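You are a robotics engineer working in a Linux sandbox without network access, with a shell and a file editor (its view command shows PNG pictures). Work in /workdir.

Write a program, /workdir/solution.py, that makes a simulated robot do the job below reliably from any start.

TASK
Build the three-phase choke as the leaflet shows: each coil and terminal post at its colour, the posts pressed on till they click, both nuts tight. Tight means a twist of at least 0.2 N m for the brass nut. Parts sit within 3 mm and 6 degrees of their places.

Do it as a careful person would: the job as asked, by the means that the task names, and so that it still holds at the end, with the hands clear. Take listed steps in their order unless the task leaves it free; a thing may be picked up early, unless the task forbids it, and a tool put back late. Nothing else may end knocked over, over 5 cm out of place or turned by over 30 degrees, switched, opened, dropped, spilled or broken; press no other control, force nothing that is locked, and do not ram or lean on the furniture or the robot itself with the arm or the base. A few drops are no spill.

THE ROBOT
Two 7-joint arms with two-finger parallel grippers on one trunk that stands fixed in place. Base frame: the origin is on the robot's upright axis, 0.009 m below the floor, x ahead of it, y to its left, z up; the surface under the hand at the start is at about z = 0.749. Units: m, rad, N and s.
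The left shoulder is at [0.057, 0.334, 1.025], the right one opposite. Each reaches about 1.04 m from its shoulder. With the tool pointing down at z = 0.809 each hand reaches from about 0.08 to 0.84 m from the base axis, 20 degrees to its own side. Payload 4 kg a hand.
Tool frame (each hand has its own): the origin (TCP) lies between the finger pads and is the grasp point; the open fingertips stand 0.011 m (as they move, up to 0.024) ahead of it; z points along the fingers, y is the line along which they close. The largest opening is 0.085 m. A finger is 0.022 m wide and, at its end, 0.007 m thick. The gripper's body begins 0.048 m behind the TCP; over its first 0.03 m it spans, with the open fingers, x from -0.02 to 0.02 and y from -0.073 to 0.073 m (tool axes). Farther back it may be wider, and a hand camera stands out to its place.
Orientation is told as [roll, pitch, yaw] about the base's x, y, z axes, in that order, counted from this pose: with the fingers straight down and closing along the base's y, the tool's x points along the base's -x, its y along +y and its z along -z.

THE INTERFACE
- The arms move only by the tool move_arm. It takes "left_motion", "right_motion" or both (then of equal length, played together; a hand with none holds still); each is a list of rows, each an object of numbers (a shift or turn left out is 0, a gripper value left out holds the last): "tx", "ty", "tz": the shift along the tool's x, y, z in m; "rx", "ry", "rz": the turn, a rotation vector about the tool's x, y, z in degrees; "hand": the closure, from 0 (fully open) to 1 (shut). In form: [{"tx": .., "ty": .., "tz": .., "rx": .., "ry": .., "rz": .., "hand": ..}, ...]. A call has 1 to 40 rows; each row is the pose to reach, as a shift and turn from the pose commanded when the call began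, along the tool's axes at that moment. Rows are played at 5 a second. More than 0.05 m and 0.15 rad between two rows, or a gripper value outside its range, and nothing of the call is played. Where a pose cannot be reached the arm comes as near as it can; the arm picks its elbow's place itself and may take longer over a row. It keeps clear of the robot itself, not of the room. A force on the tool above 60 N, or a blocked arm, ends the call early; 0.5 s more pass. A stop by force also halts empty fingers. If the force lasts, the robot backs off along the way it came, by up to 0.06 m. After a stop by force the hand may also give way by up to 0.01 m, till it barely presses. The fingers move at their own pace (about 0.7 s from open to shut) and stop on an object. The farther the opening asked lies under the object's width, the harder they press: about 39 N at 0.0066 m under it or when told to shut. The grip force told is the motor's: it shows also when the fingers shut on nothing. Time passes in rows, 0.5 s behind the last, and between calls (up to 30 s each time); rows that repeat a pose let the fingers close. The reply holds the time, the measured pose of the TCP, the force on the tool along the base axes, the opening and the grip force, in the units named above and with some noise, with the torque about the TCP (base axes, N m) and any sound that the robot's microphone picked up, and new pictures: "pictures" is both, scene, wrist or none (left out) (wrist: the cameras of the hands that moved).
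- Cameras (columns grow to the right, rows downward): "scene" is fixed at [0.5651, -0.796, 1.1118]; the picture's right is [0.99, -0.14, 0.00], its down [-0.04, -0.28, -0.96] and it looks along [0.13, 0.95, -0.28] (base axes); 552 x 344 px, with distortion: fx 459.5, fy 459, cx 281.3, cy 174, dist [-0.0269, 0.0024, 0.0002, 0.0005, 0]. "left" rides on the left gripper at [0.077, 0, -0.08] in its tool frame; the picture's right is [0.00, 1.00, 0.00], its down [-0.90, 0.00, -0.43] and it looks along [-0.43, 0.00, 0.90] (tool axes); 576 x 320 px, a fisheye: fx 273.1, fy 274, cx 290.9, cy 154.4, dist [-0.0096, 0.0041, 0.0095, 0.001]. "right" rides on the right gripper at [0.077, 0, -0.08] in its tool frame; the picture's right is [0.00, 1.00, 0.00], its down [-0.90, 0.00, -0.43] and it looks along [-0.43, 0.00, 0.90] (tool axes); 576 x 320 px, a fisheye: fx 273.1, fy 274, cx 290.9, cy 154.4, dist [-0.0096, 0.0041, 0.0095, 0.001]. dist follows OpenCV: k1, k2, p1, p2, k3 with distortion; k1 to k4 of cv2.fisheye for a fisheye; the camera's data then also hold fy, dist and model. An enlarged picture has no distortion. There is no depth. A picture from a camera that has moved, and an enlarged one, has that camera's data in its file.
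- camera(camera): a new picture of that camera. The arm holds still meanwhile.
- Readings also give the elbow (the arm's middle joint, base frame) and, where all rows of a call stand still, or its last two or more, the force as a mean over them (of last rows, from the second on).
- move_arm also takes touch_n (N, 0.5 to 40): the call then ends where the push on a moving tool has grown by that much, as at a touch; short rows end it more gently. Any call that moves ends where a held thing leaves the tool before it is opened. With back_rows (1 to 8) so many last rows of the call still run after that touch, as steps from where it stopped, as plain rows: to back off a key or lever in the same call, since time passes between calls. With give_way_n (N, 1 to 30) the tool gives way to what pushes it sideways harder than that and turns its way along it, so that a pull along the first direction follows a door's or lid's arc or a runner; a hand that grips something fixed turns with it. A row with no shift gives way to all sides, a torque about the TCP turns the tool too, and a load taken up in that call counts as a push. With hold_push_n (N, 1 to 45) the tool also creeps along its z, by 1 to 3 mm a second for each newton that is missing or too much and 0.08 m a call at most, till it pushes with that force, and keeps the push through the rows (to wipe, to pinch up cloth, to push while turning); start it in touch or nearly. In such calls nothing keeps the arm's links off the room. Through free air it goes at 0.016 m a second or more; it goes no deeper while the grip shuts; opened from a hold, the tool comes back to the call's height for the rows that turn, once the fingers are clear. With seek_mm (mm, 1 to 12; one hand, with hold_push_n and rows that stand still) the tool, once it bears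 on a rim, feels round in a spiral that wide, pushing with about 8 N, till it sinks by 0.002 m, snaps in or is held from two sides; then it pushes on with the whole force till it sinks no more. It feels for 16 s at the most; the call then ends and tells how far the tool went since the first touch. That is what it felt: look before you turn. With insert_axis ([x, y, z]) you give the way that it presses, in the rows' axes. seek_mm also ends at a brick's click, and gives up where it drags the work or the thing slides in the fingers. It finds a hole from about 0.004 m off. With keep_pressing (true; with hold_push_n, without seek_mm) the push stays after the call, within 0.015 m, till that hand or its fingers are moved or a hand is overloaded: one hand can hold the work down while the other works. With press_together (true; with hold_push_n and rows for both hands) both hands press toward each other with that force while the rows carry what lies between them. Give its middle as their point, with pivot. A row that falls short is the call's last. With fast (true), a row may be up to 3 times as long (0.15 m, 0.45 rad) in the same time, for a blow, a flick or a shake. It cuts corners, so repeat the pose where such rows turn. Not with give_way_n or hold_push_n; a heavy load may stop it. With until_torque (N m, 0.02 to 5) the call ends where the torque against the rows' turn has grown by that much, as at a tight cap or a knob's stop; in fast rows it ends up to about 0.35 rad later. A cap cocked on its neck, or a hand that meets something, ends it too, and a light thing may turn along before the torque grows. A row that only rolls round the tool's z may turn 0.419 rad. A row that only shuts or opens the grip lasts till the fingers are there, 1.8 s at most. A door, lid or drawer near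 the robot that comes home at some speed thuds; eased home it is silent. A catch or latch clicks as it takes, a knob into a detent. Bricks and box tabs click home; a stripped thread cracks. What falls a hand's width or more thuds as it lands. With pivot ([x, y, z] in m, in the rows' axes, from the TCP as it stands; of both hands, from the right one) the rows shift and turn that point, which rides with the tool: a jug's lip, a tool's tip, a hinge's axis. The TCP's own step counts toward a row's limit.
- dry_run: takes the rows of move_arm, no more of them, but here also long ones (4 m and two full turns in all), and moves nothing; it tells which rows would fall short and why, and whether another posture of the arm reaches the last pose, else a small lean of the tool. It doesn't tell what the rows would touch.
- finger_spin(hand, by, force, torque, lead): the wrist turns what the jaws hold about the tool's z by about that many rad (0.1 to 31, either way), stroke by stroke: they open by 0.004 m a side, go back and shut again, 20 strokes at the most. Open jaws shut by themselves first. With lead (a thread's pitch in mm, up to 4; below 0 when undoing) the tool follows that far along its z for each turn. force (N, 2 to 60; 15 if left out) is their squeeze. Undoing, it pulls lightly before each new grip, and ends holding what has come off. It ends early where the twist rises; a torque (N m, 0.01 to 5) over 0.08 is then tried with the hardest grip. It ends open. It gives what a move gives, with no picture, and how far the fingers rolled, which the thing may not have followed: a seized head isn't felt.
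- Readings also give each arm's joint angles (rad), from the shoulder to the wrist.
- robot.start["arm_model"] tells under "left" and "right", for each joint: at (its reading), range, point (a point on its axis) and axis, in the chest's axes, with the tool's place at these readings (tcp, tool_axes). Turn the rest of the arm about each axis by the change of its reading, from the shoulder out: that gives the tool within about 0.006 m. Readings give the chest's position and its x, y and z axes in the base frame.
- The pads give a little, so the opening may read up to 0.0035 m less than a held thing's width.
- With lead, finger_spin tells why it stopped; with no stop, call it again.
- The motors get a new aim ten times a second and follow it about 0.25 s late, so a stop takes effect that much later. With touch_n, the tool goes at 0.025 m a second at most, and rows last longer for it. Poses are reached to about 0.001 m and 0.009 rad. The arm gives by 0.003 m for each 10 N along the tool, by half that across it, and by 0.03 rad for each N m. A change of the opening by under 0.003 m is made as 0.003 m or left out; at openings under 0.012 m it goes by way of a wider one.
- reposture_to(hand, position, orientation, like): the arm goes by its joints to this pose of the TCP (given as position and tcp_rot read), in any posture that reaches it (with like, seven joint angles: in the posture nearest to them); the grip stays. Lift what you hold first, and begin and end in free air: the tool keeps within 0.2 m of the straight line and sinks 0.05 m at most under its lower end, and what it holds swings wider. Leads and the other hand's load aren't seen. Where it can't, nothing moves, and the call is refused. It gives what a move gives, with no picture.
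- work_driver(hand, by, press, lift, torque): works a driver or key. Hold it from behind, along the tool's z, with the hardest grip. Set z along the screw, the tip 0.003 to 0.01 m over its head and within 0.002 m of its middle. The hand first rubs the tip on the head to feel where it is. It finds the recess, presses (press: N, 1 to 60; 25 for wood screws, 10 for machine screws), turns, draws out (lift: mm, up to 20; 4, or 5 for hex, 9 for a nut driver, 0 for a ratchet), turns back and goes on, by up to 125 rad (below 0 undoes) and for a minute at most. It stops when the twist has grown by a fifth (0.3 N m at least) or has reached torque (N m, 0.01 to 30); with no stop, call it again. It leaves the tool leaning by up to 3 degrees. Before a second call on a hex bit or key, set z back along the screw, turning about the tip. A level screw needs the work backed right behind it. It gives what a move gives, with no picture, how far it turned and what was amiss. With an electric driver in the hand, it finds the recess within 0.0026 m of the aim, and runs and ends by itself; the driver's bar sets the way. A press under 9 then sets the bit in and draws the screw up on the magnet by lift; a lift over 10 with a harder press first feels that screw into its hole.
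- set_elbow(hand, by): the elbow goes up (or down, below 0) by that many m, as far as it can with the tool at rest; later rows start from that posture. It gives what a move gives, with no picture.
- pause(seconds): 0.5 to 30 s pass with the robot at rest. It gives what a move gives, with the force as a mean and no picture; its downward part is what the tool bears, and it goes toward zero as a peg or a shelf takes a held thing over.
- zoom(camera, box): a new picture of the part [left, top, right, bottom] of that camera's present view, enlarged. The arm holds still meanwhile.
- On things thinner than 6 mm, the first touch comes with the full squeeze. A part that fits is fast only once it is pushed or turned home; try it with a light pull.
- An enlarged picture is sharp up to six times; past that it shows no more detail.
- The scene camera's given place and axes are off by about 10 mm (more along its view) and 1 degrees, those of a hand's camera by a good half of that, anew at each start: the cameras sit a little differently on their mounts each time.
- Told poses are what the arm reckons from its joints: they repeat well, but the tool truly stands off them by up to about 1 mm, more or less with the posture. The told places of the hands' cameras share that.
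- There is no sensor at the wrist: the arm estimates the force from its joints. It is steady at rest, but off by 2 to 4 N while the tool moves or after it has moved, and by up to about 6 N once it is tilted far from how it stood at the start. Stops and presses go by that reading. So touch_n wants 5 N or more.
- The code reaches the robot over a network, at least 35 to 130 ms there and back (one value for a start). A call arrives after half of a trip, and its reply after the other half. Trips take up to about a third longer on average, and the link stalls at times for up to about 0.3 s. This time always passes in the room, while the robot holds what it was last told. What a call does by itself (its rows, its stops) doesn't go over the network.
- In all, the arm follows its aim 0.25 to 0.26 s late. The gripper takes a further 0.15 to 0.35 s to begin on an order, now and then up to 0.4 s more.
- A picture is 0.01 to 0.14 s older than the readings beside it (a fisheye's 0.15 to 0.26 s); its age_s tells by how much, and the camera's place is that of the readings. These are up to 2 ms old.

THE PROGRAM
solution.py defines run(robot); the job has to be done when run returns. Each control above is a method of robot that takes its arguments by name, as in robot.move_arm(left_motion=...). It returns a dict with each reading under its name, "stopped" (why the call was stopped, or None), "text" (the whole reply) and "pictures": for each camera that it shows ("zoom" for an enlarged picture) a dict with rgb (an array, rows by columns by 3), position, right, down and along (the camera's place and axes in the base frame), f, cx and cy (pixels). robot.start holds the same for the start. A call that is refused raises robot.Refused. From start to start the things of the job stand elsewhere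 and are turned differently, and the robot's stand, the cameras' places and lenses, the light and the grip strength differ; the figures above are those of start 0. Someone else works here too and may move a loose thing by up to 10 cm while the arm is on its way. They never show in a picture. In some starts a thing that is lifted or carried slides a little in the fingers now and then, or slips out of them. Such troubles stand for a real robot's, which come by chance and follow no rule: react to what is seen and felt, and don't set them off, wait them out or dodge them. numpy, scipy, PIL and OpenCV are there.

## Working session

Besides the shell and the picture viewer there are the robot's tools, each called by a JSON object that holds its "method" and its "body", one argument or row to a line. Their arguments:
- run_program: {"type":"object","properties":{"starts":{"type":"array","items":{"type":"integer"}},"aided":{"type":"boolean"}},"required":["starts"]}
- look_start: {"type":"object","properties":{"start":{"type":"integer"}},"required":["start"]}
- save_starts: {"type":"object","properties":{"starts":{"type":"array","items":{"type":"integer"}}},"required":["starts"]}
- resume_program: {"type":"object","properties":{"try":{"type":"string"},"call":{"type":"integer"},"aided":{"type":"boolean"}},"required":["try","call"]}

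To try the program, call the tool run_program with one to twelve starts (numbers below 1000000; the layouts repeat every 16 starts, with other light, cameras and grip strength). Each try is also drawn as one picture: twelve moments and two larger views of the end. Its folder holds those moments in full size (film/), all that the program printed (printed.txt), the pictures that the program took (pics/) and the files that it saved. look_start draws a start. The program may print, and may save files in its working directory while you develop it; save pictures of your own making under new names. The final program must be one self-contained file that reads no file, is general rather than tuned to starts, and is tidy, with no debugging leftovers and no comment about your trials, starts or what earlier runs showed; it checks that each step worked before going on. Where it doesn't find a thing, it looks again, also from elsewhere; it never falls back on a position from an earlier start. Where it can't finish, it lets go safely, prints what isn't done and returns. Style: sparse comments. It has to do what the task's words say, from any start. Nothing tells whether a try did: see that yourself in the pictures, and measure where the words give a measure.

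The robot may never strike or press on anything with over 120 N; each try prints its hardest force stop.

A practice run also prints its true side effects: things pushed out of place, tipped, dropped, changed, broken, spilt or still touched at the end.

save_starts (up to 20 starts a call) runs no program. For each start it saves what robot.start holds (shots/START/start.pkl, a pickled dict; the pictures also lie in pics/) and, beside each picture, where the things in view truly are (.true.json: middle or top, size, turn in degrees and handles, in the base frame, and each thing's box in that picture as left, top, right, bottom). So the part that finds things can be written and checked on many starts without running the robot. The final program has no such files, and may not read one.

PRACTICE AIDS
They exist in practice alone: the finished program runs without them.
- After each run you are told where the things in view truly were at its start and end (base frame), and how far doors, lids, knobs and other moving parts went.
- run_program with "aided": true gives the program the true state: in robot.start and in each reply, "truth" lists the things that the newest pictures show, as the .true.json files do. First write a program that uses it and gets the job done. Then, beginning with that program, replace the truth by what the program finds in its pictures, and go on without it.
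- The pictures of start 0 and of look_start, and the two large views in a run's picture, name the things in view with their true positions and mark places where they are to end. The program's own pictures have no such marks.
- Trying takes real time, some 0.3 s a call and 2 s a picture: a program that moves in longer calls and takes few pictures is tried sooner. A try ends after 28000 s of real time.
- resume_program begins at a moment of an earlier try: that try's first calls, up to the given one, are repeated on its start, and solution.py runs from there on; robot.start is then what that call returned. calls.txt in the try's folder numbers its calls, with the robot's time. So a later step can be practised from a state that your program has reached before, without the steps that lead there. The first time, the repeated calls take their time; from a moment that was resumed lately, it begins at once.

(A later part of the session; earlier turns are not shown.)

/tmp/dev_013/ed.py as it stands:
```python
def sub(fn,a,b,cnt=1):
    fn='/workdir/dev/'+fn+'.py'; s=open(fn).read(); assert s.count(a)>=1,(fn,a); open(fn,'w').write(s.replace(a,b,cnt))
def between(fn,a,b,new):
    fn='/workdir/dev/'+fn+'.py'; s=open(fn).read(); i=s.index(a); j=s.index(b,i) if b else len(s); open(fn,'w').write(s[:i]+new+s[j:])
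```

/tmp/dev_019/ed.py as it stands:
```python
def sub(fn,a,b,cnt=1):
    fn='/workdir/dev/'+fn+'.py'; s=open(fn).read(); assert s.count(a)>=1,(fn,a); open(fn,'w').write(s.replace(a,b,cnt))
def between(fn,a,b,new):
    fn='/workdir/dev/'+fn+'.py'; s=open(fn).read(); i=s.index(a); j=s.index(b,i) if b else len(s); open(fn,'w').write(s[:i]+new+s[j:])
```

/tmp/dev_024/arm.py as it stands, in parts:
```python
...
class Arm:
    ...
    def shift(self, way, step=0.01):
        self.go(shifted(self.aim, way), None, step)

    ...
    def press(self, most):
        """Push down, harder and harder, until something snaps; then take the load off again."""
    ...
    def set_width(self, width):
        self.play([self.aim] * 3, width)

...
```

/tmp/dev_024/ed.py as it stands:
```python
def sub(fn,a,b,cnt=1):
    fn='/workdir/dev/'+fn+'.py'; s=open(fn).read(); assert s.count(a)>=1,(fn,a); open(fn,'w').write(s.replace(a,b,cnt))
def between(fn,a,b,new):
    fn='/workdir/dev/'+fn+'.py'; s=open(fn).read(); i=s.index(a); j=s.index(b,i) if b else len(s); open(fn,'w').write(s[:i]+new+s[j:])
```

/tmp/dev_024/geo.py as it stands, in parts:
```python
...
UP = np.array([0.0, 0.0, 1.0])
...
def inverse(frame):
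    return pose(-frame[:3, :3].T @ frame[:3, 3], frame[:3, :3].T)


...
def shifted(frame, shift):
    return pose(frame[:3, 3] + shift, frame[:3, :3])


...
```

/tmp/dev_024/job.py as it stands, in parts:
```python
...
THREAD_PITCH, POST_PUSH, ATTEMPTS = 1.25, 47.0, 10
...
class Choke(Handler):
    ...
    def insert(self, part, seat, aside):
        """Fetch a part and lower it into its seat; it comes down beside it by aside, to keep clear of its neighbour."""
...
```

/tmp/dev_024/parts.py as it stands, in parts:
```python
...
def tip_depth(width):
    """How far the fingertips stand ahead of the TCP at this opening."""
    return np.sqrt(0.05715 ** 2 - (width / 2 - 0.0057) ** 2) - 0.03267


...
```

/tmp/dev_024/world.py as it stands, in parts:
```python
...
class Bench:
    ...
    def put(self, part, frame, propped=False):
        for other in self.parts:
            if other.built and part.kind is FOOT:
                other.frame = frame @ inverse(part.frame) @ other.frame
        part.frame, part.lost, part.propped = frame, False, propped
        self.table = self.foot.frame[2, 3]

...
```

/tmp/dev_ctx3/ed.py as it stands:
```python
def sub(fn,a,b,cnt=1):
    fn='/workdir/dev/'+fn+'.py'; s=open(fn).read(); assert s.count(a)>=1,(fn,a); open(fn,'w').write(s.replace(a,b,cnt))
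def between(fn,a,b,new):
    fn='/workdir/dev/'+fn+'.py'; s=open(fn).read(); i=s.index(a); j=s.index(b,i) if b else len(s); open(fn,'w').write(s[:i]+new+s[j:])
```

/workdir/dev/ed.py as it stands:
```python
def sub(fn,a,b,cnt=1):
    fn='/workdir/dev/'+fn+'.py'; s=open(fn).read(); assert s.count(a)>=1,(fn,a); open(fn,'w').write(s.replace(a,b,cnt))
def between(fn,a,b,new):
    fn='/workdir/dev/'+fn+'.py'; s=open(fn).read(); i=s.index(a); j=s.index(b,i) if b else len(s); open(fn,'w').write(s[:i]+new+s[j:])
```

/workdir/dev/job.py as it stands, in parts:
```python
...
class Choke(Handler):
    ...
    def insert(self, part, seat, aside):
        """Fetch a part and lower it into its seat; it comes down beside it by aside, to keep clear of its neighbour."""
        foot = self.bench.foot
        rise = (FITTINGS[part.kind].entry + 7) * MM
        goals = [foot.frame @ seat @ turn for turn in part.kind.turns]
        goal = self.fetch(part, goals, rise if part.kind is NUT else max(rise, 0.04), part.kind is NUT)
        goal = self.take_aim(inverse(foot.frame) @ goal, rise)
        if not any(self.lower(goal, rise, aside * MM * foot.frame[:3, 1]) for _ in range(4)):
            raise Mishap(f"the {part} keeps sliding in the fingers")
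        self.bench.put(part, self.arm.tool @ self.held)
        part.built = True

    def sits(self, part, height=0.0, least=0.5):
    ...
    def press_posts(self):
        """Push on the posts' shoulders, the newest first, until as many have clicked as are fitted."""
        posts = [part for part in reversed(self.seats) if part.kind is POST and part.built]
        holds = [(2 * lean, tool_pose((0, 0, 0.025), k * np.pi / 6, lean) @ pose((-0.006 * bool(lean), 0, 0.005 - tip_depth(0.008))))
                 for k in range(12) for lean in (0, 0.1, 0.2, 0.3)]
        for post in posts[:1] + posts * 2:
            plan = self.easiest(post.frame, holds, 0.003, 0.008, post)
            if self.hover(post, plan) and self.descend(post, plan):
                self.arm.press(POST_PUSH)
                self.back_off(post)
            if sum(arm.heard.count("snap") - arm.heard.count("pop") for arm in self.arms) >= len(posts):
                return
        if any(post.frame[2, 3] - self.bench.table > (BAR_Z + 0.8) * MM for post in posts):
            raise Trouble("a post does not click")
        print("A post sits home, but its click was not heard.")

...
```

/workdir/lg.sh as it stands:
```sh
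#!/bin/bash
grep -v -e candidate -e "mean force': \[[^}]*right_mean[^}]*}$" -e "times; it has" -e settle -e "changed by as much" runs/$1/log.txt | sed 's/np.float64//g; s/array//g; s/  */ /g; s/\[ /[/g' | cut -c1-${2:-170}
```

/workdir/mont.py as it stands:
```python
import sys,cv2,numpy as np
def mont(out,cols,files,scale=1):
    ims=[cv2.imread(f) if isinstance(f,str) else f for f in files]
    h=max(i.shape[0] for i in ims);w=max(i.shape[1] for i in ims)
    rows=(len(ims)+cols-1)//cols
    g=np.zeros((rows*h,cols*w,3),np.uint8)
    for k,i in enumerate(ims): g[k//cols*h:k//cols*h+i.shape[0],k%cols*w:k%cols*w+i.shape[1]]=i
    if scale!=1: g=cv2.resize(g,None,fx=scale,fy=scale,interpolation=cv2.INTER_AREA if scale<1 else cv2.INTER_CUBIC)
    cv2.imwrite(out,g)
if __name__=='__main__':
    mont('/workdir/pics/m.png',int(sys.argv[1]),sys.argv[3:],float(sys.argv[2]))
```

```bash
cd /workdir && grep -h -E "spun|nut height" runs/024_start37/log.txt runs/024_start41/log.txt | cut -c1-120; for s in 36 37 38 39 40 41 42 43; do echo "== $s"; grep -E -B1 "snap" runs/024_start$s/log.txt | grep -v "^--" | sed 's/  */ /g' | cut -c1-130; done
```

```text
[314 694s]   spun 2.4 12.06 False 0.35 (h0.42 l0.02) [ 0.1  0.1 29. ]
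[318 700s]   nut height 5.36
[325 769s]   spun 4.7 12.741 False 0.35 (h-0.25 l0.01) [ 0.1 -0.4 26.4]
[329 776s]   nut height 2.43
[334 828s]   spun 1.7 8.692 False 0.35 (h0.66 l0.01) [-0.3 -0.4 26.5]
[337 832s]   nut height 0.5
[375 951s]   spun 2.4 12.06 False 0.35 (h-2.70 l0.04) [ 0.8 -0.6 24.8]
[378 958s]   nut height 5.34
[383 1031s]   spun 4.6 17.977 False 0.35 (h0.54 l0.01) [ 0.6 -0.2 23.2]
[388 1047s]   nut height 1.69
[392 1064s]   spun 1.0 4.957 False 0.35 (h1.01 l0.01) [-0.9 -0.6 25.6]
[397 1080s]   nut height 0.66
[400 1082s]   nut height 0.54
[404 1110s]   spun 2.3 4.311 True 0.35 (h-4.96 l0.01) [ 0.4 -0.3 25.8]
[410 1142s]   nut height 1.75
[416 1188s]   spun 3.6 3.718 True 0.35 (h1.97 l0.01) [ 0.2  0.2 27.7]
[420 1204s]   nut height -0.03
[424 1222s]   spun 1.8 0.384 True 0.35 (h-0.77 l0.01) [ 0.1  0.1 27.4]
[289 641s]   spun 2.4 12.06 False 0.35 (h0.30 l0.03) [ 0.1 -0.4 24.6]
[293 648s]   nut height 5.63
[297 713s]   spun 4.9 12.741 False 0.35 (h-0.38 l0.01) [ 0.2 -0.7 25.3]
[301 720s]   nut height 3.15
[308 787s]   spun 2.5 12.322 False 0.35 (h0.03 l0.01) [-0.7 -0.1 24.8]
[312 794s]   nut height 0.43
[330 880s]   spun 2.4 12.06 False 0.35 (h0.29 l0.03) [-0.1 -0.5 24.9]
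[335 899s]   nut height 5.38
[342 973s]   spun 4.7 17.977 False 0.35 (h0.91 l0.01) [-0.6  0.1 24.3]
[347 989s]   nut height 1.34
[354 1006s]   spun 0.6 3.194 False 0.35 (h-3.16 l0.00) [ 0.3  0.3 26.8]
[357 1015s]   nut height 0.68
[360 1018s]   nut height 0.75
[364 1044s]   spun 2.5 4.712 True 0.35 (h-5.00 l0.01) [ 0.4  0.2 26.3]
[371 1078s]   nut height 0.23
[375 1140s]   spun 2.0 6.667 True 0.35 (h2.40 l0.00) [ 0.2 -0.4 27.1]
[379 1155s]   nut height -0.58
[384 1174s]   spun 1.8 0.297 True 0.35 (h-0.29 l0.01) [ 0.7  0.  27.5]
== 36
[457 1357s] press [ -0.4 -0.7 -14.4] [ 0.9 0.4 -0.2] [-2.5 -2.9 17.2]
[458 1358s] move_arm None {'heard': 'snap'}
[492 1412s] press [ -0.8 -0.7 -19.2] [ 0.7 0.5 -0.1] [-2.5 -2.4 24.4]
[493 1413s] move_arm None {'heard': 'snap'}
[525 1466s] press [ -1.7 -1.1 -19.2] [-0.3 0.4 0.1] [-3.3 -2.7 25.4]
[526 1467s] move_arm None {'heard': 'snap'}
== 37
[454 1273s] press [-0.3 -0.2 -9.6] [ 0. -0. 0.5] [-3.2 -2. 12.7]
[455 1274s] move_arm None {'heard': 'snap'}
[485 1327s] press [ -0.8 -0.6 -14.4] [-0. 0. 0.2] [-3.6 -1.8 18.6]
[486 1328s] move_arm None {'heard': 'snap'}
[518 1383s] press [-0.4 -0.2 -9.6] [-0. 0. 0.1] [-2.5 -1.9 14.1]
[519 1385s] move_arm None {'heard': 'snap'}
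== 38
[459 1276s] press [ -0.3 0.5 -14.4] [1. 0.4 0.1] [-3. 2.2 19.3]
[460 1277s] move_arm None {'heard': 'snap'}
[494 1330s] press [ -1. 0.9 -19.2] [ 0.1 -0.1 -1. ] [-2.8 1.6 24. ]
[495 1332s] move_arm None {'heard': 'snap'}
[528 1387s] press [ -0.7 0.5 -14.4] [ 0.7 -0.4 -1.1] [-3.8 2.7 17.5]
[529 1389s] move_arm None {'heard': 'snap'}
== 39
[408 1147s] press [ -0.3 -0.5 -14.4] [-0.2 0.5 -0.5] [-2.4 -1.7 17.5]
[409 1148s] move_arm None {'heard': 'snap'}
[440 1198s] press [ -1.2 -1. -19.2] [ 0. 0.4 -0.4] [-2.2 -1.2 23.9]
[441 1199s] move_arm None {'heard': 'snap'}
[473 1253s] press [-0.3 -0.3 -9.6] [-0.3 0.1 -0.3] [-2.8 -2.4 12.3]
[474 1254s] move_arm None {'heard': 'snap'}
== 40
[460 1310s] press [ -0.8 -0.3 -14.4] [ 0.1 -0.1 0.2] [-3.5 -0.7 15.5]
[461 1311s] move_arm None {'heard': 'snap'}
[496 1366s] press [-0.1 -0.2 -9.6] [-0. 0. -0.7] [-2.5 -2.1 10.4]
[497 1367s] move_arm None {'heard': 'snap'}
[531 1423s] press [ -0.5 -0.1 -14.4] [ 0.1 0.1 -1. ] [-2.7 -1.2 18. ]
[532 1424s] move_arm None {'heard': 'snap'}
== 41
[413 1230s] press [-0.2 0.1 -9.6] [ 0.5 -0.5 -0.6] [-0.6 0.3 11.1]
[414 1231s] move_arm None {'heard': 'snap'}
[448 1284s] press [ -1.2 0.9 -19.2] [ 0.1 -0.4 -0.9] [-2.4 1.9 22.3]
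[449 1286s] move_arm None {'heard': 'snap'}
[483 1340s] press [ -1. 1. -19.2] [ 0.5 -0.4 -0.9] [-3.8 3.2 22.8]
[484 1341s] move_arm None {'heard': 'snap'}
== 42
[431 1255s] press [ -1.1 0.9 -19.2] [ 0.4 -0.2 -0. ] [-3.5 2.6 24.4]
[432 1256s] move_arm None {'heard': 'snap'}
[466 1311s] press [ -1.3 0.7 -19.2] [-0.1 0. -0.7] [-3.7 2.1 23.2]
[467 1312s] move_arm None {'heard': 'snap'}
[501 1370s] press [ -0.7 0.3 -14.4] [-0. -0.2 -0.8] [-3.3 2. 16.6]
[502 1371s] move_arm None {'heard': 'snap'}
== 43
[434 1252s] press [ -0.9 0.4 -14.4] [ 0.2 -0.2 -0.3] [-2.4 1.9 18.4]
[435 1254s] move_arm None {'heard': 'snap'}
[470 1309s] press [-0. 0.2 -9.6] [ 0.2 -0.5 0.1] [-1.9 2.1 11.5]
[471 1310s] move_arm None {'heard': 'snap'}
[506 1378s] press [ -0.8 -0.2 -14.4] [ 0. 0.4 -0.6] [-2.3 -1.4 17.2]
[507 1380s] move_arm None {'heard': 'snap'}
```

```bash
cd /workdir && for s in 36 40 43; do echo == $s; ./lg.sh 024_start$s 200 | grep -E "spun|nut height|finger_spin|knurl" | tail -22; done; ./lg.sh 024_start43 200 | tail -42
```

```text
== 36
[373 931s] knurl 0.96 [0. -0. 0.] [0 -10 -5]
[377 995s] finger_spin None {'fingers rolled': 12.06, 'strokes': 5}
[377 995s] spun 2.4 12.06 False 0.35 (h0.12 l0.01) [0.6 0.1 26.5]
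[382 1014s] knurl 0.96 [0.9 -0.1 -0.9] [-5 -12 251]
[382 1014s] nut height 4.4
[389 1088s] finger_spin None {'fingers rolled': 17.977, 'strokes': 6}
[389 1088s] spun 3.7 17.977 False 0.35 (h1.01 l0.01) [0.7 1. 24.5]
[394 1104s] knurl 0.94 [1. 0.1 -1. ] [9 -19 74]
[394 1104s] nut height 1.07
[395 1104s] knurl 0.93 [1.2 0.1 -1.2] [8 -17 78]
[397 1106s] knurl 0.93 [1.2 0.1 -1.2] [6 -15 78]
[397 1106s] nut height 1.19
[404 1162s] finger_spin the twist at the wrist rose to the torque asked for {'fingers rolled': 8.796, 'strokes': 5}
[404 1162s] spun 3.0 8.796 True 0.35 (h-2.55 l0.01) [1. 0.6 24.6]
[408 1177s] knurl 0.93 [0.2 -0. 0. ] [-1 -18 143]
[408 1177s] nut height 0.16
[412 1212s] finger_spin the twist at the wrist rose to the torque asked for {'fingers rolled': 3.334, 'strokes': 3}
[412 1212s] spun 2.0 3.334 True 0.35 (h0.50 l0.01) [-0.5 0.3 26.7]
[416 1226s] knurl 0.95 [0.6 0.3 -0.7] [15 -6 -25]
[416 1226s] nut height -0.56
[421 1300s] finger_spin the twist at the wrist rose to the torque asked for {'fingers rolled': 8.622, 'strokes': 8}
[421 1300s] spun 1.8 8.622 True 0.35 (h-2.62 l0.01) [0.8 0.7 23.9]
== 40
[387 924s] knurl 0.96 [-0.2 -0.2 0.3] [-10 -9 219]
[391 978s] finger_spin None {'fingers rolled': 12.06, 'strokes': 5}
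[391 978s] spun 2.4 12.06 False 0.35 (h-2.62 l0.03) [0.4 -0.4 24.8]
[394 986s] knurl 0.94 [0.2 0.1 -0.4] [11 2 149]
[394 986s] nut height 4.7
[401 1061s] finger_spin None {'fingers rolled': 17.977, 'strokes': 6}
[401 1061s] spun 4.0 17.977 False 0.35 (h0.90 l0.01) [-0.4 -0.5 24.9]
[406 1077s] knurl 0.93 [0.1 0.2 -0.1] [15 3 -87]
[406 1077s] nut height 0.78
[407 1077s] knurl 0.93 [0.1 0.3 -0.1] [16 1 174]
[409 1080s] knurl 0.94 [0. 0.2 0. ] [15 2 174]
[409 1080s] nut height 0.83
[416 1135s] finger_spin the twist at the wrist rose to the torque asked for {'fingers rolled': 8.779, 'strokes': 5}
[416 1135s] spun 2.6 8.779 True 0.35 (h-2.59 l0.00) [0.4 -0.3 25.4]
[420 1151s] knurl 0.92 [1. 0.1 -1. ] [6 -24 86]
[420 1151s] nut height 0.08
[424 1197s] finger_spin the twist at the wrist rose to the torque asked for {'fingers rolled': 3.962, 'strokes': 5}
[424 1197s] spun 1.9 3.962 True 0.35 (h0.69 l0.01) [-0.4 -0.1 27. ]
[428 1212s] knurl 0.95 [0.2 0.3 -0.3] [16 3 26]
[428 1212s] nut height -0.56
[432 1261s] finger_spin the twist at the wrist rose to the torque asked for {'fingers rolled': 5.655, 'strokes': 5}
[432 1261s] spun 1.8 5.655 True 0.35 (h-2.66 l0.01) [-0.2 -0.2 24.3]
== 43
[356 921s] nut height 5.07
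[360 992s] finger_spin None {'fingers rolled': 17.977, 'strokes': 6}
[360 992s] spun 4.4 17.977 False 0.35 (h0.88 l0.02) [-0.3 -0.3 25.3]
[365 1008s] knurl 0.93 [0.5 0.1 -0.5] [4 -6 202]
[365 1008s] nut height 1.61
[369 1025s] finger_spin None {'fingers rolled': 4.573, 'strokes': 2}
[369 1025s] spun 0.9 4.573 False 0.35 (h-4.56 l0.01) [-0.2 -0.2 26.3]
[373 1038s] knurl 0.93 [0.7 0.1 -0.8] [3 -8 122]
[373 1038s] nut height 1.02
[374 1038s] knurl 0.94 [0.8 0. -0.9] [1 -6 119]
[376 1040s] knurl 0.93 [0.4 0.2 -0.4] [8 -1 121]
[376 1040s] nut height 0.75
[383 1068s] finger_spin the twist at the wrist rose to the torque asked for {'fingers rolled': 3.752, 'strokes': 3}
[383 1068s] spun 2.5 3.752 True 0.35 (h-4.11 l0.01) [-0.2 -0.2 26.9]
[389 1098s] knurl 0.94 [0.9 0.1 -0.8] [1 -21 37]
[389 1098s] nut height 0.53
[393 1143s] finger_spin the twist at the wrist rose to the torque asked for {'fingers rolled': 3.334, 'strokes': 4}
[393 1143s] spun 2.3 3.334 True 0.35 (h2.57 l0.01) [-0.2 0.1 26.6]
[397 1158s] knurl 0.94 [0.9 0. -1. ] [-1 -9 119]
[397 1158s] nut height -0.11
[401 1193s] finger_spin the twist at the wrist rose to the torque asked for {'fingers rolled': 2.478, 'strokes': 4}
[401 1193s] spun 1.8 2.478 True 0.35 (h-2.07 l0.01) [-0.1 0.2 24.4]
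[474 1313s] locate yellow post 0.94 0.79 moved [0.2 -0.3 -0.3] [17 0 0] at [639.1 1.1 855.1] [10 7 1322] 
[474 1313s] posture left [0.3 1.1 -0.7 0.7 0.6 1.5 2.6] [0. 0. 0.]
[474 1313s] plan blue post direct right 0.5 (h0.52 l0.20) (h-1.04 l0.20)
[474 1313s] posture left [0.3 1.1 -0.7 0.7 0.6 1.5 2.6] [0. 0. 0.]
[475 1321s] posture right [-1.8 0.2 -1.7 1.9 0.2 1.3 3.1] [0. 0. 0.]
[478 1333s] locate blue post 0.8 0.97 moved [-0.8 -0.1 -1. ] [0 -1 0] at [514.7 263.5 745.3] [1 -1 524] 
[482 1340s] grip 0.0201 [0.8 -0.7 1.2] off [-0.3 -0.5 -0.3] [0 1 2]
[485 1349s] in hand blue post 0.76 moved [-1.55 0.01 -0.63] [2. -6. -0.] SLID [0.3 0.3 1. ]
[486 1349s] locate foot 0.94 0.18 moved [-0.5 1.2 0.3] [0 -1 3] at [639.3 0.1 746.3] [0 -1 -1556] 
[487 1349s] mark 0.98 [0.47 0.88 -0.06]
[489 1352s] in hand blue post 0.63 moved [0.04 -0.01 0. ] [-0. 1. 0.] [-1.1 -0.6 1.1]
[495 1361s] sank 1.4 [0.3 0.1] [0.4 -0.9 2. ]
[498 1365s] locate blue post 0.72 0.98 moved [-0.9 -0.2 0.4] [-4 27 0] at [639.9 -34.2 856.8] [8 36 -1027] 
[498 1365s] easiest 0.06 right (h0.02 l0.01)
[500 1369s] locate blue post 0.88 0.82 moved [1. -0.6 -0.8] [-26 5 0] at [639.9 -35.3 856. ] [-23 28 -1027] 
[504 1376s] press [0. 0. -4.8] [0.1 0.2 -0.7] [-1.2 0.6 4.7]
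[505 1377s] press [-0.2 0.1 -9.6] [0.2 0.4 -0.5] [-2.8 -1.4 11.3]
[506 1378s] press [-0.8 -0.2 -14.4] [0. 0.4 -0.6] [-2.3 -1.4 17.2]
[507 1380s] move_arm None {'heard': 'snap'}
[507 1380s] press [-1.3 -0.4 -19.2] [0. 0.5 -1.8] [-4.1 -2.8 21.6]
[508 1382s] ease [0. 0.5 -1.8] [0.2 0.6 -1.7] [0.1 -0.2 -0.2]
[509 1383s] move_arm stopped in row 5 (right hand): the held thing left the tool; the commanded pose is now the measured one 
[509 1383s] MISHAP the right arm stopped: stopped in row 5 (right hand): the held thing left the tool; the commanded pose is now the measured one None
[511 1385s] posture right [0.2 1. -0.8 0.7 0.7 1.6 2.4] [0. 0. 0.]
[511 1385s] posture right [0.2 1. -0.8 0.7 0.7 1.6 2.4] [0. 0. 0.]
[512 1385s] locate blue post 0.91 0.94 moved [0. 0.4 -1.4] [5 -6 0] at [640.3 -35.1 854.7] [-1 1 -1027] 
[512 1385s] easiest 0.04 right (h0.02 l0.01)
[514 1387s] locate blue post 0.9 0.8 moved [0. 0.1 -0.2] [3 -5 0] at [640.4 -35.1 854.5] [-2 3 -1027] 
[521 1396s] press [0. 0. -4.8] [0. 0.5 -0.3] [-1. -0.3 6. ]
[522 1398s] press [-0.2 -0.1 -9.6] [-0.1 0.5 -0.3] [-2.9 -1.7 12.6]
[523 1399s] press [-0.8 -0.4 -14.4] [-0.2 0.4 -0.3] [-2.8 -1.8 18.7]
[524 1400s] press [-1.3 -0.8 -19.2] [-0.3 0.4 -0.4] [-2.7 -1.6 24.5]
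[525 1401s] press [-1.9 -1.1 -24. ] [-0.3 0.4 -0.4] [-4.1 -2.5 29.6]
[526 1402s] press [-2.7 -1.6 -28.8] [-0.4 0.4 -0.4] [-4.3 -2.8 35.7]
[527 1403s] press [-3.6 -2.1 -33.6] [-0.5 0.3 -0.4] [-4.9 -2.8 42. ]
[528 1405s] press [-4.5 -2.7 -36.4] [-0.5 0.3 -0.5] [-4.1 -2.4 45.6]
[529 1406s] press [-5.4 -3.2 -37.8] [-0.6 0.2 -0.5] [-2.6 -1.6 46.5]
[530 1407s] press [-5.9 -3.5 -38.8] [-0.6 0.2 -0.5] [-2.9 -1.9 47.7]
[531 1410s] ease [-0.6 0.2 -0.5] [-0.2 0.3 -0.2] [-1.9 0.4 1.7]
[533 1412s] locate blue post 0.91 0.77 moved [0.2 0.4 -0. ] [3 -6 0] at [640.9 -35.1 854.4] [-3 2 -1027] 
[533 1412s] posture right [0.2 1.1 -0.8 0.7 0.7 1.5 2.4] [0. 0. 0.]
[533 1412s] posture right [0.2 1.1 -0.8 0.7 0.7 1.5 2.4] [0. 0. 0.]
```

View /workdir/runs/024_start41/film.png

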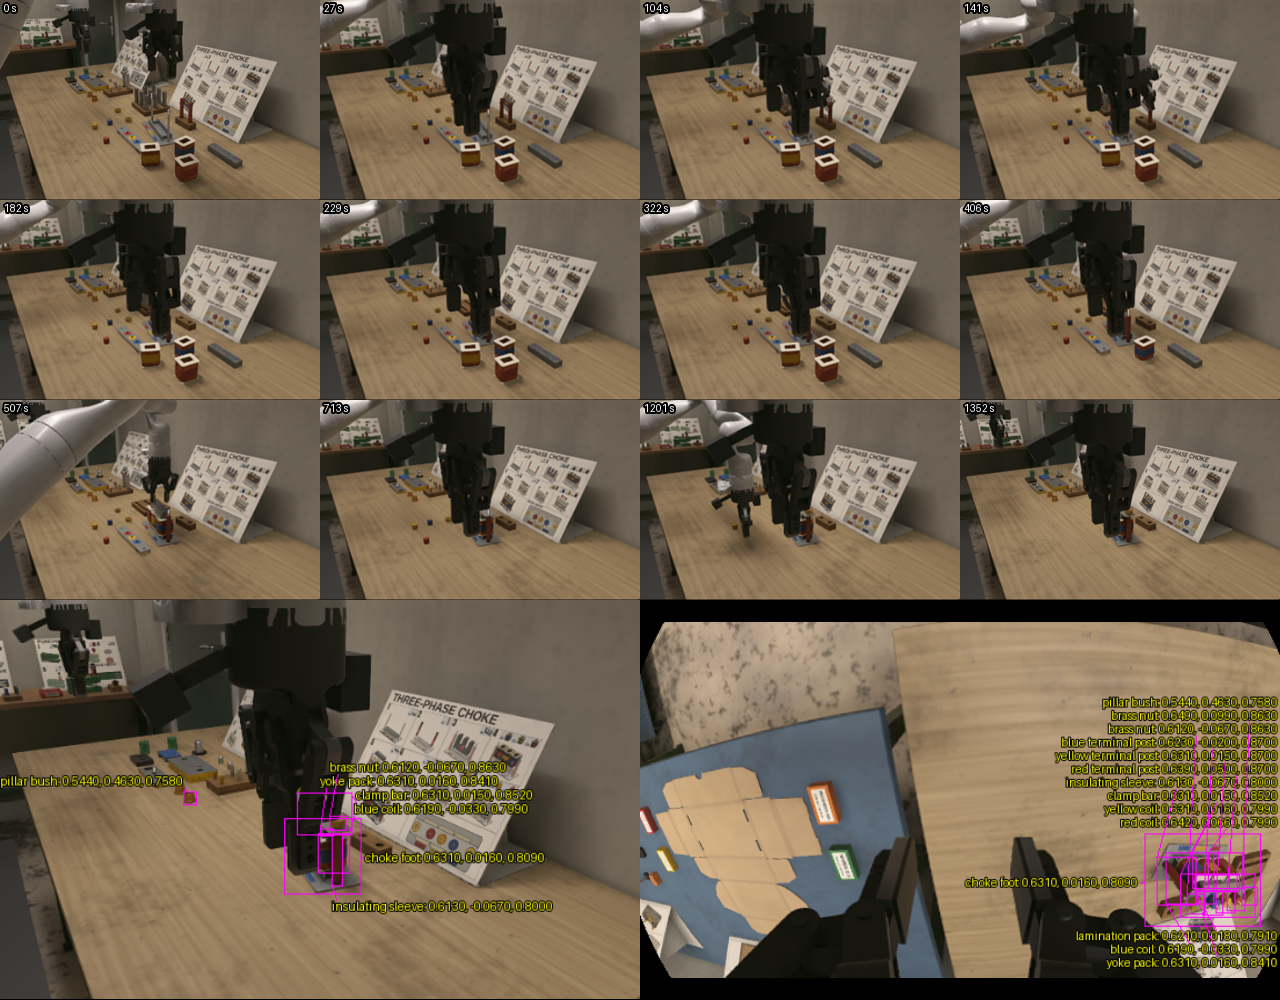

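```bash
cd /workdir && cat dev/parts.py
```

```text
from geo import *

# ---------------------------------------------------------------- the kit, in mm, z = 0 under each part

ROD_X, LEG_X, PIN_X = 85.0, 50.0, 36.0
FLOOR_Z, WALL_Z, LEG_Z, YOKE_Z, BAR_Z, ROD_Z = 4.8, 24.8, 84.8, 104.8, 108.8, 126.0
BAR_LIP, BAR_TOP, PIN_HEIGHT = 8.8, 12.8, 8.0
RACK_FLOOR, RACK_PITCH, STAND_PITCH = 6.0, 44.0, 52.0


def foot_shape():
    shape = Shape(2.5)
    shape.plate(0.8, FLOOR_Z - 0.4, 98, 42, 4)
    shape.frame(0, 0, FLOOR_Z, 97.6, 41.6, 5, 0.7)
    for side in (-1, 1):
        shape.box(0, side * 17.7, 1, WALL_Z, 70, 1.5)
        shape.box(side * 62.7, 0, 1, 18.8, 1.5, 16)
        for y in (16.2, 19.2):
            shape.line((-66, side * y, WALL_Z), (66, side * y, WALL_Z), 0.4)
        for x in (61.2, 64.2):
            shape.line((side * x, -12, 18.8), (side * x, 12, 18.8), 0.4)
        shape.drum(side * ROD_X, FLOOR_Z, 99, 3.9, 0.7)
        shape.drum(side * ROD_X, 99, ROD_Z - 1.5, 3.8, 0.3)
        shape.ring(side * ROD_X, ROD_Z, 3.0)
    for x in (-LEG_X, 0, LEG_X):
        shape.frame(x, -35, FLOOR_Z + 0.2, 17, 5, 2)
        shape.patch([(x + dx, -35 + dy, FLOOR_Z) for dx in range(-12, 13, 4) for dy in (-2, 2)])
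    return shape


def sleeve_shape():
    shape = Shape(1.5)
    shape.drum(0, 0.4, 97.6, 7.5)
    for z, rim in ((0, 0.4), (98, 97.6)):
        shape.ring(0, z, 4.75)
        shape.ring(0, rim, 7.45)
    shape.patch([(7.5 * np.cos(a), 7.5 * np.sin(a), z) for a in range(7) for z in (40, 60, 80)])
    return shape


def pack_shape():
    shape, half = Shape(2.5), 5
    shape.box(0, 0, 0, 20, 60, half)
    shape.frame(0, 0, 0, 60, half)
    for x in (-LEG_X, 0, LEG_X):
        shape.box(x, 0, 10, 80, 10, half)
        shape.frame(x, 0, 80, 10, half)
    for y in (-half, half):
        for x in (-60, -40, -10, 10, 40, 60):
            shape.line((x, y, 0 if abs(x) == 60 else 20), (x, y, 80), 0.7)
        for side in (-1, 1):
            shape.line((side * 11, y, 20), (side * 39, y, 20), 0.7)
    shape.patch([(x, y, z) for x in (-LEG_X, 0, LEG_X) for y in (-half, half) for z in (35, 55, 75)])
    return shape


def coil_shape():
    shape = Shape(2.0)
    for z, trust in ((0.3, 1), (2, 0.3), (54, 1), (56, 0.6)):
        shape.frame(0, 0, z, 23, 28.1, 5, trust)
    for z in (0.3, 56):
        shape.frame(0, 0, z, 11, 16, 1)
    for z in (15.7, 40.4):
        shape.frame(0, 0, z, 22.6, 27.6, 8, 0.5)
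    for (low, high, inset), side in product(((0.3, 2, 0), (1, 55, 0.25), (54, 56, 0)), (-1, 1)):
        shape.box(side * (17 - inset), 0, low, high, 6 - inset, 24 - 6 * inset)
        shape.box(0, side * (22.05 - inset), low, high, 19 - 6 * inset, 6.05 - inset)
    for i, j in product((-1, 1), repeat=2):
        for x, y in ((22.6, 20.6), (15.6, 27.6)):
            shape.line((i * x, j * y, 18), (i * x, j * y, 38), 0.2)
    shape.patch([point for side in (-1, 1) for t in (-10, 0, 10) for z in (22, 28, 34)
                 for point in ((side * 22.7, t, z), (t, side * 27.7, z))])
    return shape


def yoke_shape():
    shape = Shape(2.0)
    shape.box(0, 0, 0, 20, 60, 15)
    for z in (0, 20):
        shape.frame(0, 0, z, 60, 15)
    for x in (-60, 60):
        for y in (-15, 15):
            shape.line((x, y, 0), (x, y, 20))
    shape.patch([(x, y, z) for x in range(-50, 51, 20) for y, z in ((0, 0), (0, 20), (-15, 10), (15, 10))])
    return shape


def bar_shape():
    shape = Shape(2.0)
    shape.plate(BAR_LIP, BAR_TOP - 0.4, 98, 19, 3)
    shape.frame(0, 0, BAR_TOP, 97.6, 18.6, 4, 0.7)
    shape.frame(0, 0, BAR_LIP, 98, 19, 4, 0.2)
    for side in (-1, 1):
        shape.box(0, side * 17.6, 0, BAR_LIP + 1, 61.5, 1.4)
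        shape.line((-60, side * 19, 0), (60, side * 19, 0), 0.2)
        shape.ring(side * ROD_X, BAR_TOP, 4.87, 0.7)
        shape.ring(side * ROD_X, BAR_LIP, 4.87, 0.7)
    for x in (-PIN_X, 0, PIN_X):
        shape.ring(x, BAR_TOP + 0.15, 13)
        shape.drum(x, BAR_TOP, BAR_TOP + 7, 3, 0.5)
        shape.ring(x, BAR_TOP + PIN_HEIGHT, 2, 0.3)
        shape.patch([(x + 10 * np.cos(a / 2), 10 * np.sin(a / 2), BAR_TOP) for a in range(13)])
    return shape


def nut_shape():
    shape = Shape(1.0)
    shape.drum(0, 5, 15.8, 12.7)
    shape.drum(0, 0.1, 6, 8, 0)
    for z, radius, trust in ((16, 4.5, 1), (15.9, 12.45, 0.7), (5, 12.65, 0.4), (0, 7.95, 0.4), (0, 4.5, 1)):
        shape.ring(0, z, radius, trust)
    shape.patch([(r * np.cos(a), r * np.sin(a), z) for a in range(7) for r, z in ((9, 16), (12.7, 10), (10, 5))])
    return shape


def knurl_shape():
    shape = Shape(0.9)
    shape.drum(0, 5.5, 15.7, 11.8, 0)
    shape.ring(0, 16, 4.54, 0.5)
    for z, radii, trust in ((15.9, (12.86, 11.97), 1), (5, (13.06, 12.17), 0.5)):
        corners = [(radii[k % 2] * np.cos(k * np.pi / 24), radii[k % 2] * np.sin(k * np.pi / 24), z) for k in range(49)]
        for a, b in zip(corners, corners[1:]):
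            shape.line(a, b, trust)
    return shape


def post_shape(on_disc=False):
    shape = Shape(1.0)
    if on_disc:
        shape.ring(0, 0.15, 13)
    shape.drum(0, 0.5, 18.25, 10.03)
    shape.drum(0, 18, 19.9, 8.7, 0)
    shape.drum(0, 20, 27.5, 2.52, 0.7)
    shape.drum(0, 27, 30, 1.5, 0)
    for z, radius, trust in ((0.5, 10.03, 1), (18.25, 10, 0.7), (20.07, 8.8, 0.6)):
        shape.ring(0, z, radius, trust)
    shape.patch([(r * np.cos(a / 2), r * np.sin(a / 2), z) for a in range(13) for r, z in ((10, 6), (10, 14), (6.5, 20))])
    return shape


def rod_top_shape():
    shape = Shape(0.8)
    shape.drum(0, -14, -1.5, 3.85, 0.4)
    shape.ring(0, 0, 3)
    return shape


def leg_top_shape():
    shape = Shape(1.2)
    shape.box(0, 0, -12, 0, 10, 15)
    shape.frame(0, 0, 0, 10, 15)
    for x, y in product((-10, 10), (-15, 15)):
        shape.line((x, y, -12), (x, y, 0), 0.5)
    return shape


def pin_top_shape():
    shape = Shape(1.0)
    shape.drum(0, -PIN_HEIGHT - 1, -PIN_HEIGHT, 13, 0)
    shape.drum(0, -PIN_HEIGHT, -1, 3, 0.5)
    shape.ring(0, 0.15 - PIN_HEIGHT, 13)
    return shape


def block_shape(half_x, half_y, height):
    shape = Shape(4.0)
    shape.plate(0, height, half_x, half_y, 3)
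    shape.frame(0, 0, height, half_x, half_y, 6)
    return shape


def rack_shape():
    shape = block_shape(70, 62.4, 20)
    for y in (-RACK_PITCH, 0, RACK_PITCH):
        shape.include(pack_shape(), (0, y, RACK_FLOOR))
    return shape


def tip_depth(width):
    """How far the fingertips stand ahead of the TCP at this opening."""
    return np.sqrt(0.05715 ** 2 - (width / 2 - 0.0057) ** 2) - 0.03267


def pads_shape(width):
    """The outline that the two finger pads show to the hand's own camera."""
    shape = Shape(1.2)
    tip, corner = tip_depth(width) / MM, 5.07
    for side in (-1, 1):
        y = side * (width / MM + 0.15) / 2
        shape.line((-11, y, tip - 36.5), (-11, y, tip - corner))
        shape.line((corner - 11, y, tip), (11 - corner, y, tip))
        for way, first in ((-1, 5), (1, 50)):
            angle = np.radians(np.arange(first, 90, 12.0))
            cos, sin = np.cos(angle), np.sin(angle)
            shape.add(np.c_[way * (11 - corner + corner * cos), 0 * cos + y, tip - corner + corner * sin],
                      np.c_[-way * sin, 0 * cos, cos], 1.0)
        angle = np.arctan2(65, 77 + tip)
        x, z = 11 - corner + corner * np.cos(angle), tip - corner + corner * np.sin(angle)
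        shape.line((x, y + side * 1.5, z), (x, y + side * 6, z))
        shape.line((11, y + side * 6.55, tip - corner - 4), (11, y + side * 6.55, tip - corner))
        shape.line((-11, y + side * 0.7, tip - 37.5), (-11, y + side * 3.5, tip - 37.5))
    return shape


@lru_cache(None)
def hand_shape(width, camera=False):
    """Boxes round the fingers and the gripper's body, in the tool frame."""
    shape = Shape()
    tip, gap = tip_depth(width) / MM, width / MM / 2
    for side in (-1, 1):
        shape.box(0, side * (gap + 3.5), tip - 38, tip, 11, 3.5)
        shape.box(0, side * (gap + 9), tip - 20, tip - 5, 7.5, 3)
        shape.box(0, side * (gap + 11), tip - 40, tip - 20, 7.5, 5)
        shape.box(0, side * (gap + 12), tip - 55, tip - 37, 19.5, 11)
        shape.box(0, side * (gap + 16), -50, tip - 49, 19.5, 17)
    shape.box(0, 0, -90, -48, 20, 58 + 0.36 * gap)
    if camera:
        shape.box(83, 0, -118, -80, 19, 14)
    shape.box(0, 0, -118, -88, 53, 12)
    shape.drum(0, -135, -72, 39, 0)
    shape.drum(0, -300, -135, 55, 0)
    return shape


def hand_points(width):
    return hand_shape(round(width, 3), True).skin
```

```bash
cd /workdir && sed -n 495,512p runs/024_start43/calls.txt | cut -c1-260; ls runs/024_start43/f05*; python3 mont.py 3 0.7 runs/024_start43/f0498* runs/024_start43/f0500* runs/024_start43/f0512*
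```

```text
495 1361.3 s move_arm
496 1362.8 s move_arm
497 1365.0 s move_arm
498 1365.1 s zoom
499 1369.3 s move_arm
500 1369.4 s zoom
501 1370.6 s move_arm
502 1371.5 s move_arm
503 1374.5 s move_arm
504 1375.6 s move_arm
505 1376.8 s move_arm
506 1378.0 s move_arm
507 1379.6 s move_arm
508 1381.6 s move_arm
509 1382.9 s move_arm
510 1384.0 s move_arm
511 1385.2 s move_arm
512 1385.2 s zoom
runs/024_start43/f0500_blue_post0.jpg
runs/024_start43/f0512_blue_post0.jpg
runs/024_start43/f0514_blue_post0.jpg
runs/024_start43/f0533_blue_post0.jpg
```

```bash
cd /workdir && python3 - <<'E'
import sys; sys.path.insert(0,'dev')
from ed import *
sub('job','''        self.bench.put(part, self.arm.tool @ self.held)
        part.built = True
''','''        self.bench.put(part, shifted(goal, UP * max((self.arm.tool @ self.held - goal)[2, 3], 0)))
        self.held, part.built = inverse(self.arm.tool) @ part.frame, True
''')
sub('job','0.005 - tip_depth(0.008))))','0.005 - tip_depth(0.009))))')
sub('job','holds, 0.003, 0.008, post)','holds, 0.004, 0.009, post)')
sub('job','''                self.arm.press(POST_PUSH)
''','''                self.arm.press(POST_PUSH)
                self.arm.shift(UP * 0.001)
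                self.arm.set_width(0.016)
''')
E
grep -h -B0 "is not where it was\|has moved" runs/01[6-9]_*/log.txt runs/024_*/log.txt runs/01[0-3]_*/log.txt | sed 's/.*MISHAP//' | sort | uniq -c; grep -H "MISHAP.*left the tool;" runs/0*/log.txt | sed 's/the commanded.*one//; s/MISHAP.*stopped in//' | cut -c1-170
```

```text
      1  the clamp bar is not where it was None
      4  the foot has moved
      1  the nut is not where it was None
      3  the red coil is not where it was None
      1  the red post is not where it was None
      9 --
runs/012_start3/log.txt:[269 578s]  row 8 (right hand): the held thing left the tool; 
runs/014_start16/log.txt:[149 306s]  row 6 (left hand): the held thing left the tool;  [772.3 322.2 773.5] [    1    -5 -1482]
runs/014_start16/log.txt:[293 619s]  row 8 (right hand): the held thing left the tool;  [ 696.9 -127.5  860.6] [    0     1 -1397]
runs/015_start6/log.txt:[46 130s]  row 10 (left hand): the held thing left the tool;  [636.2 151.  881.3] [  1  11 102]
runs/016_start0/log.txt:[231 516s]  row 9 (right hand): the held thing left the tool;  [ 674.  -195.3  784.5] [   -2   -10 -1605]
runs/016_start21/log.txt:[124 274s]  row 6 (left hand): the held thing left the tool;  [711.  121.9 802.2] [    0     2 -1872]
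runs/016_start21/log.txt:[381 945s]  row 7 (right hand): the held thing left the tool;  [ 532.2 -139.1  833.2] [  4   0 111]
runs/016_start29/log.txt:[121 262s]  row 7 (left hand): the held thing left the tool;  [679.9 267.  809.1] [    0     0 -1669]
runs/019_start0/log.txt:[428 1057s]  row 6 (right hand): the held thing left the tool;  [632.2 -92.6 819.6] [  5   0 154]
runs/019_start32/log.txt:[344 735s]  row 9 (left hand): the held thing left the tool;  [662.5 201.3 837.8] [  4  -3 169]
runs/019_start33/log.txt:[145 315s]  row 6 (left hand): the held thing left the tool;  [757.9 233.9 765.6] [   -1    -1 -1360]
runs/024_start38/log.txt:[314 791s]  row 7 (left hand): the held thing left the tool;  [558.  160.8 850.7] [ -5  -7 -53]
runs/024_start40/log.txt:[91 215s]  row 1 (left hand): the held thing left the tool;  [677.6 204.7 770.8] [    3    -3 -1584]
runs/024_start43/log.txt:[509 1383s]  row 5 (right hand): the held thing left the tool; 
```

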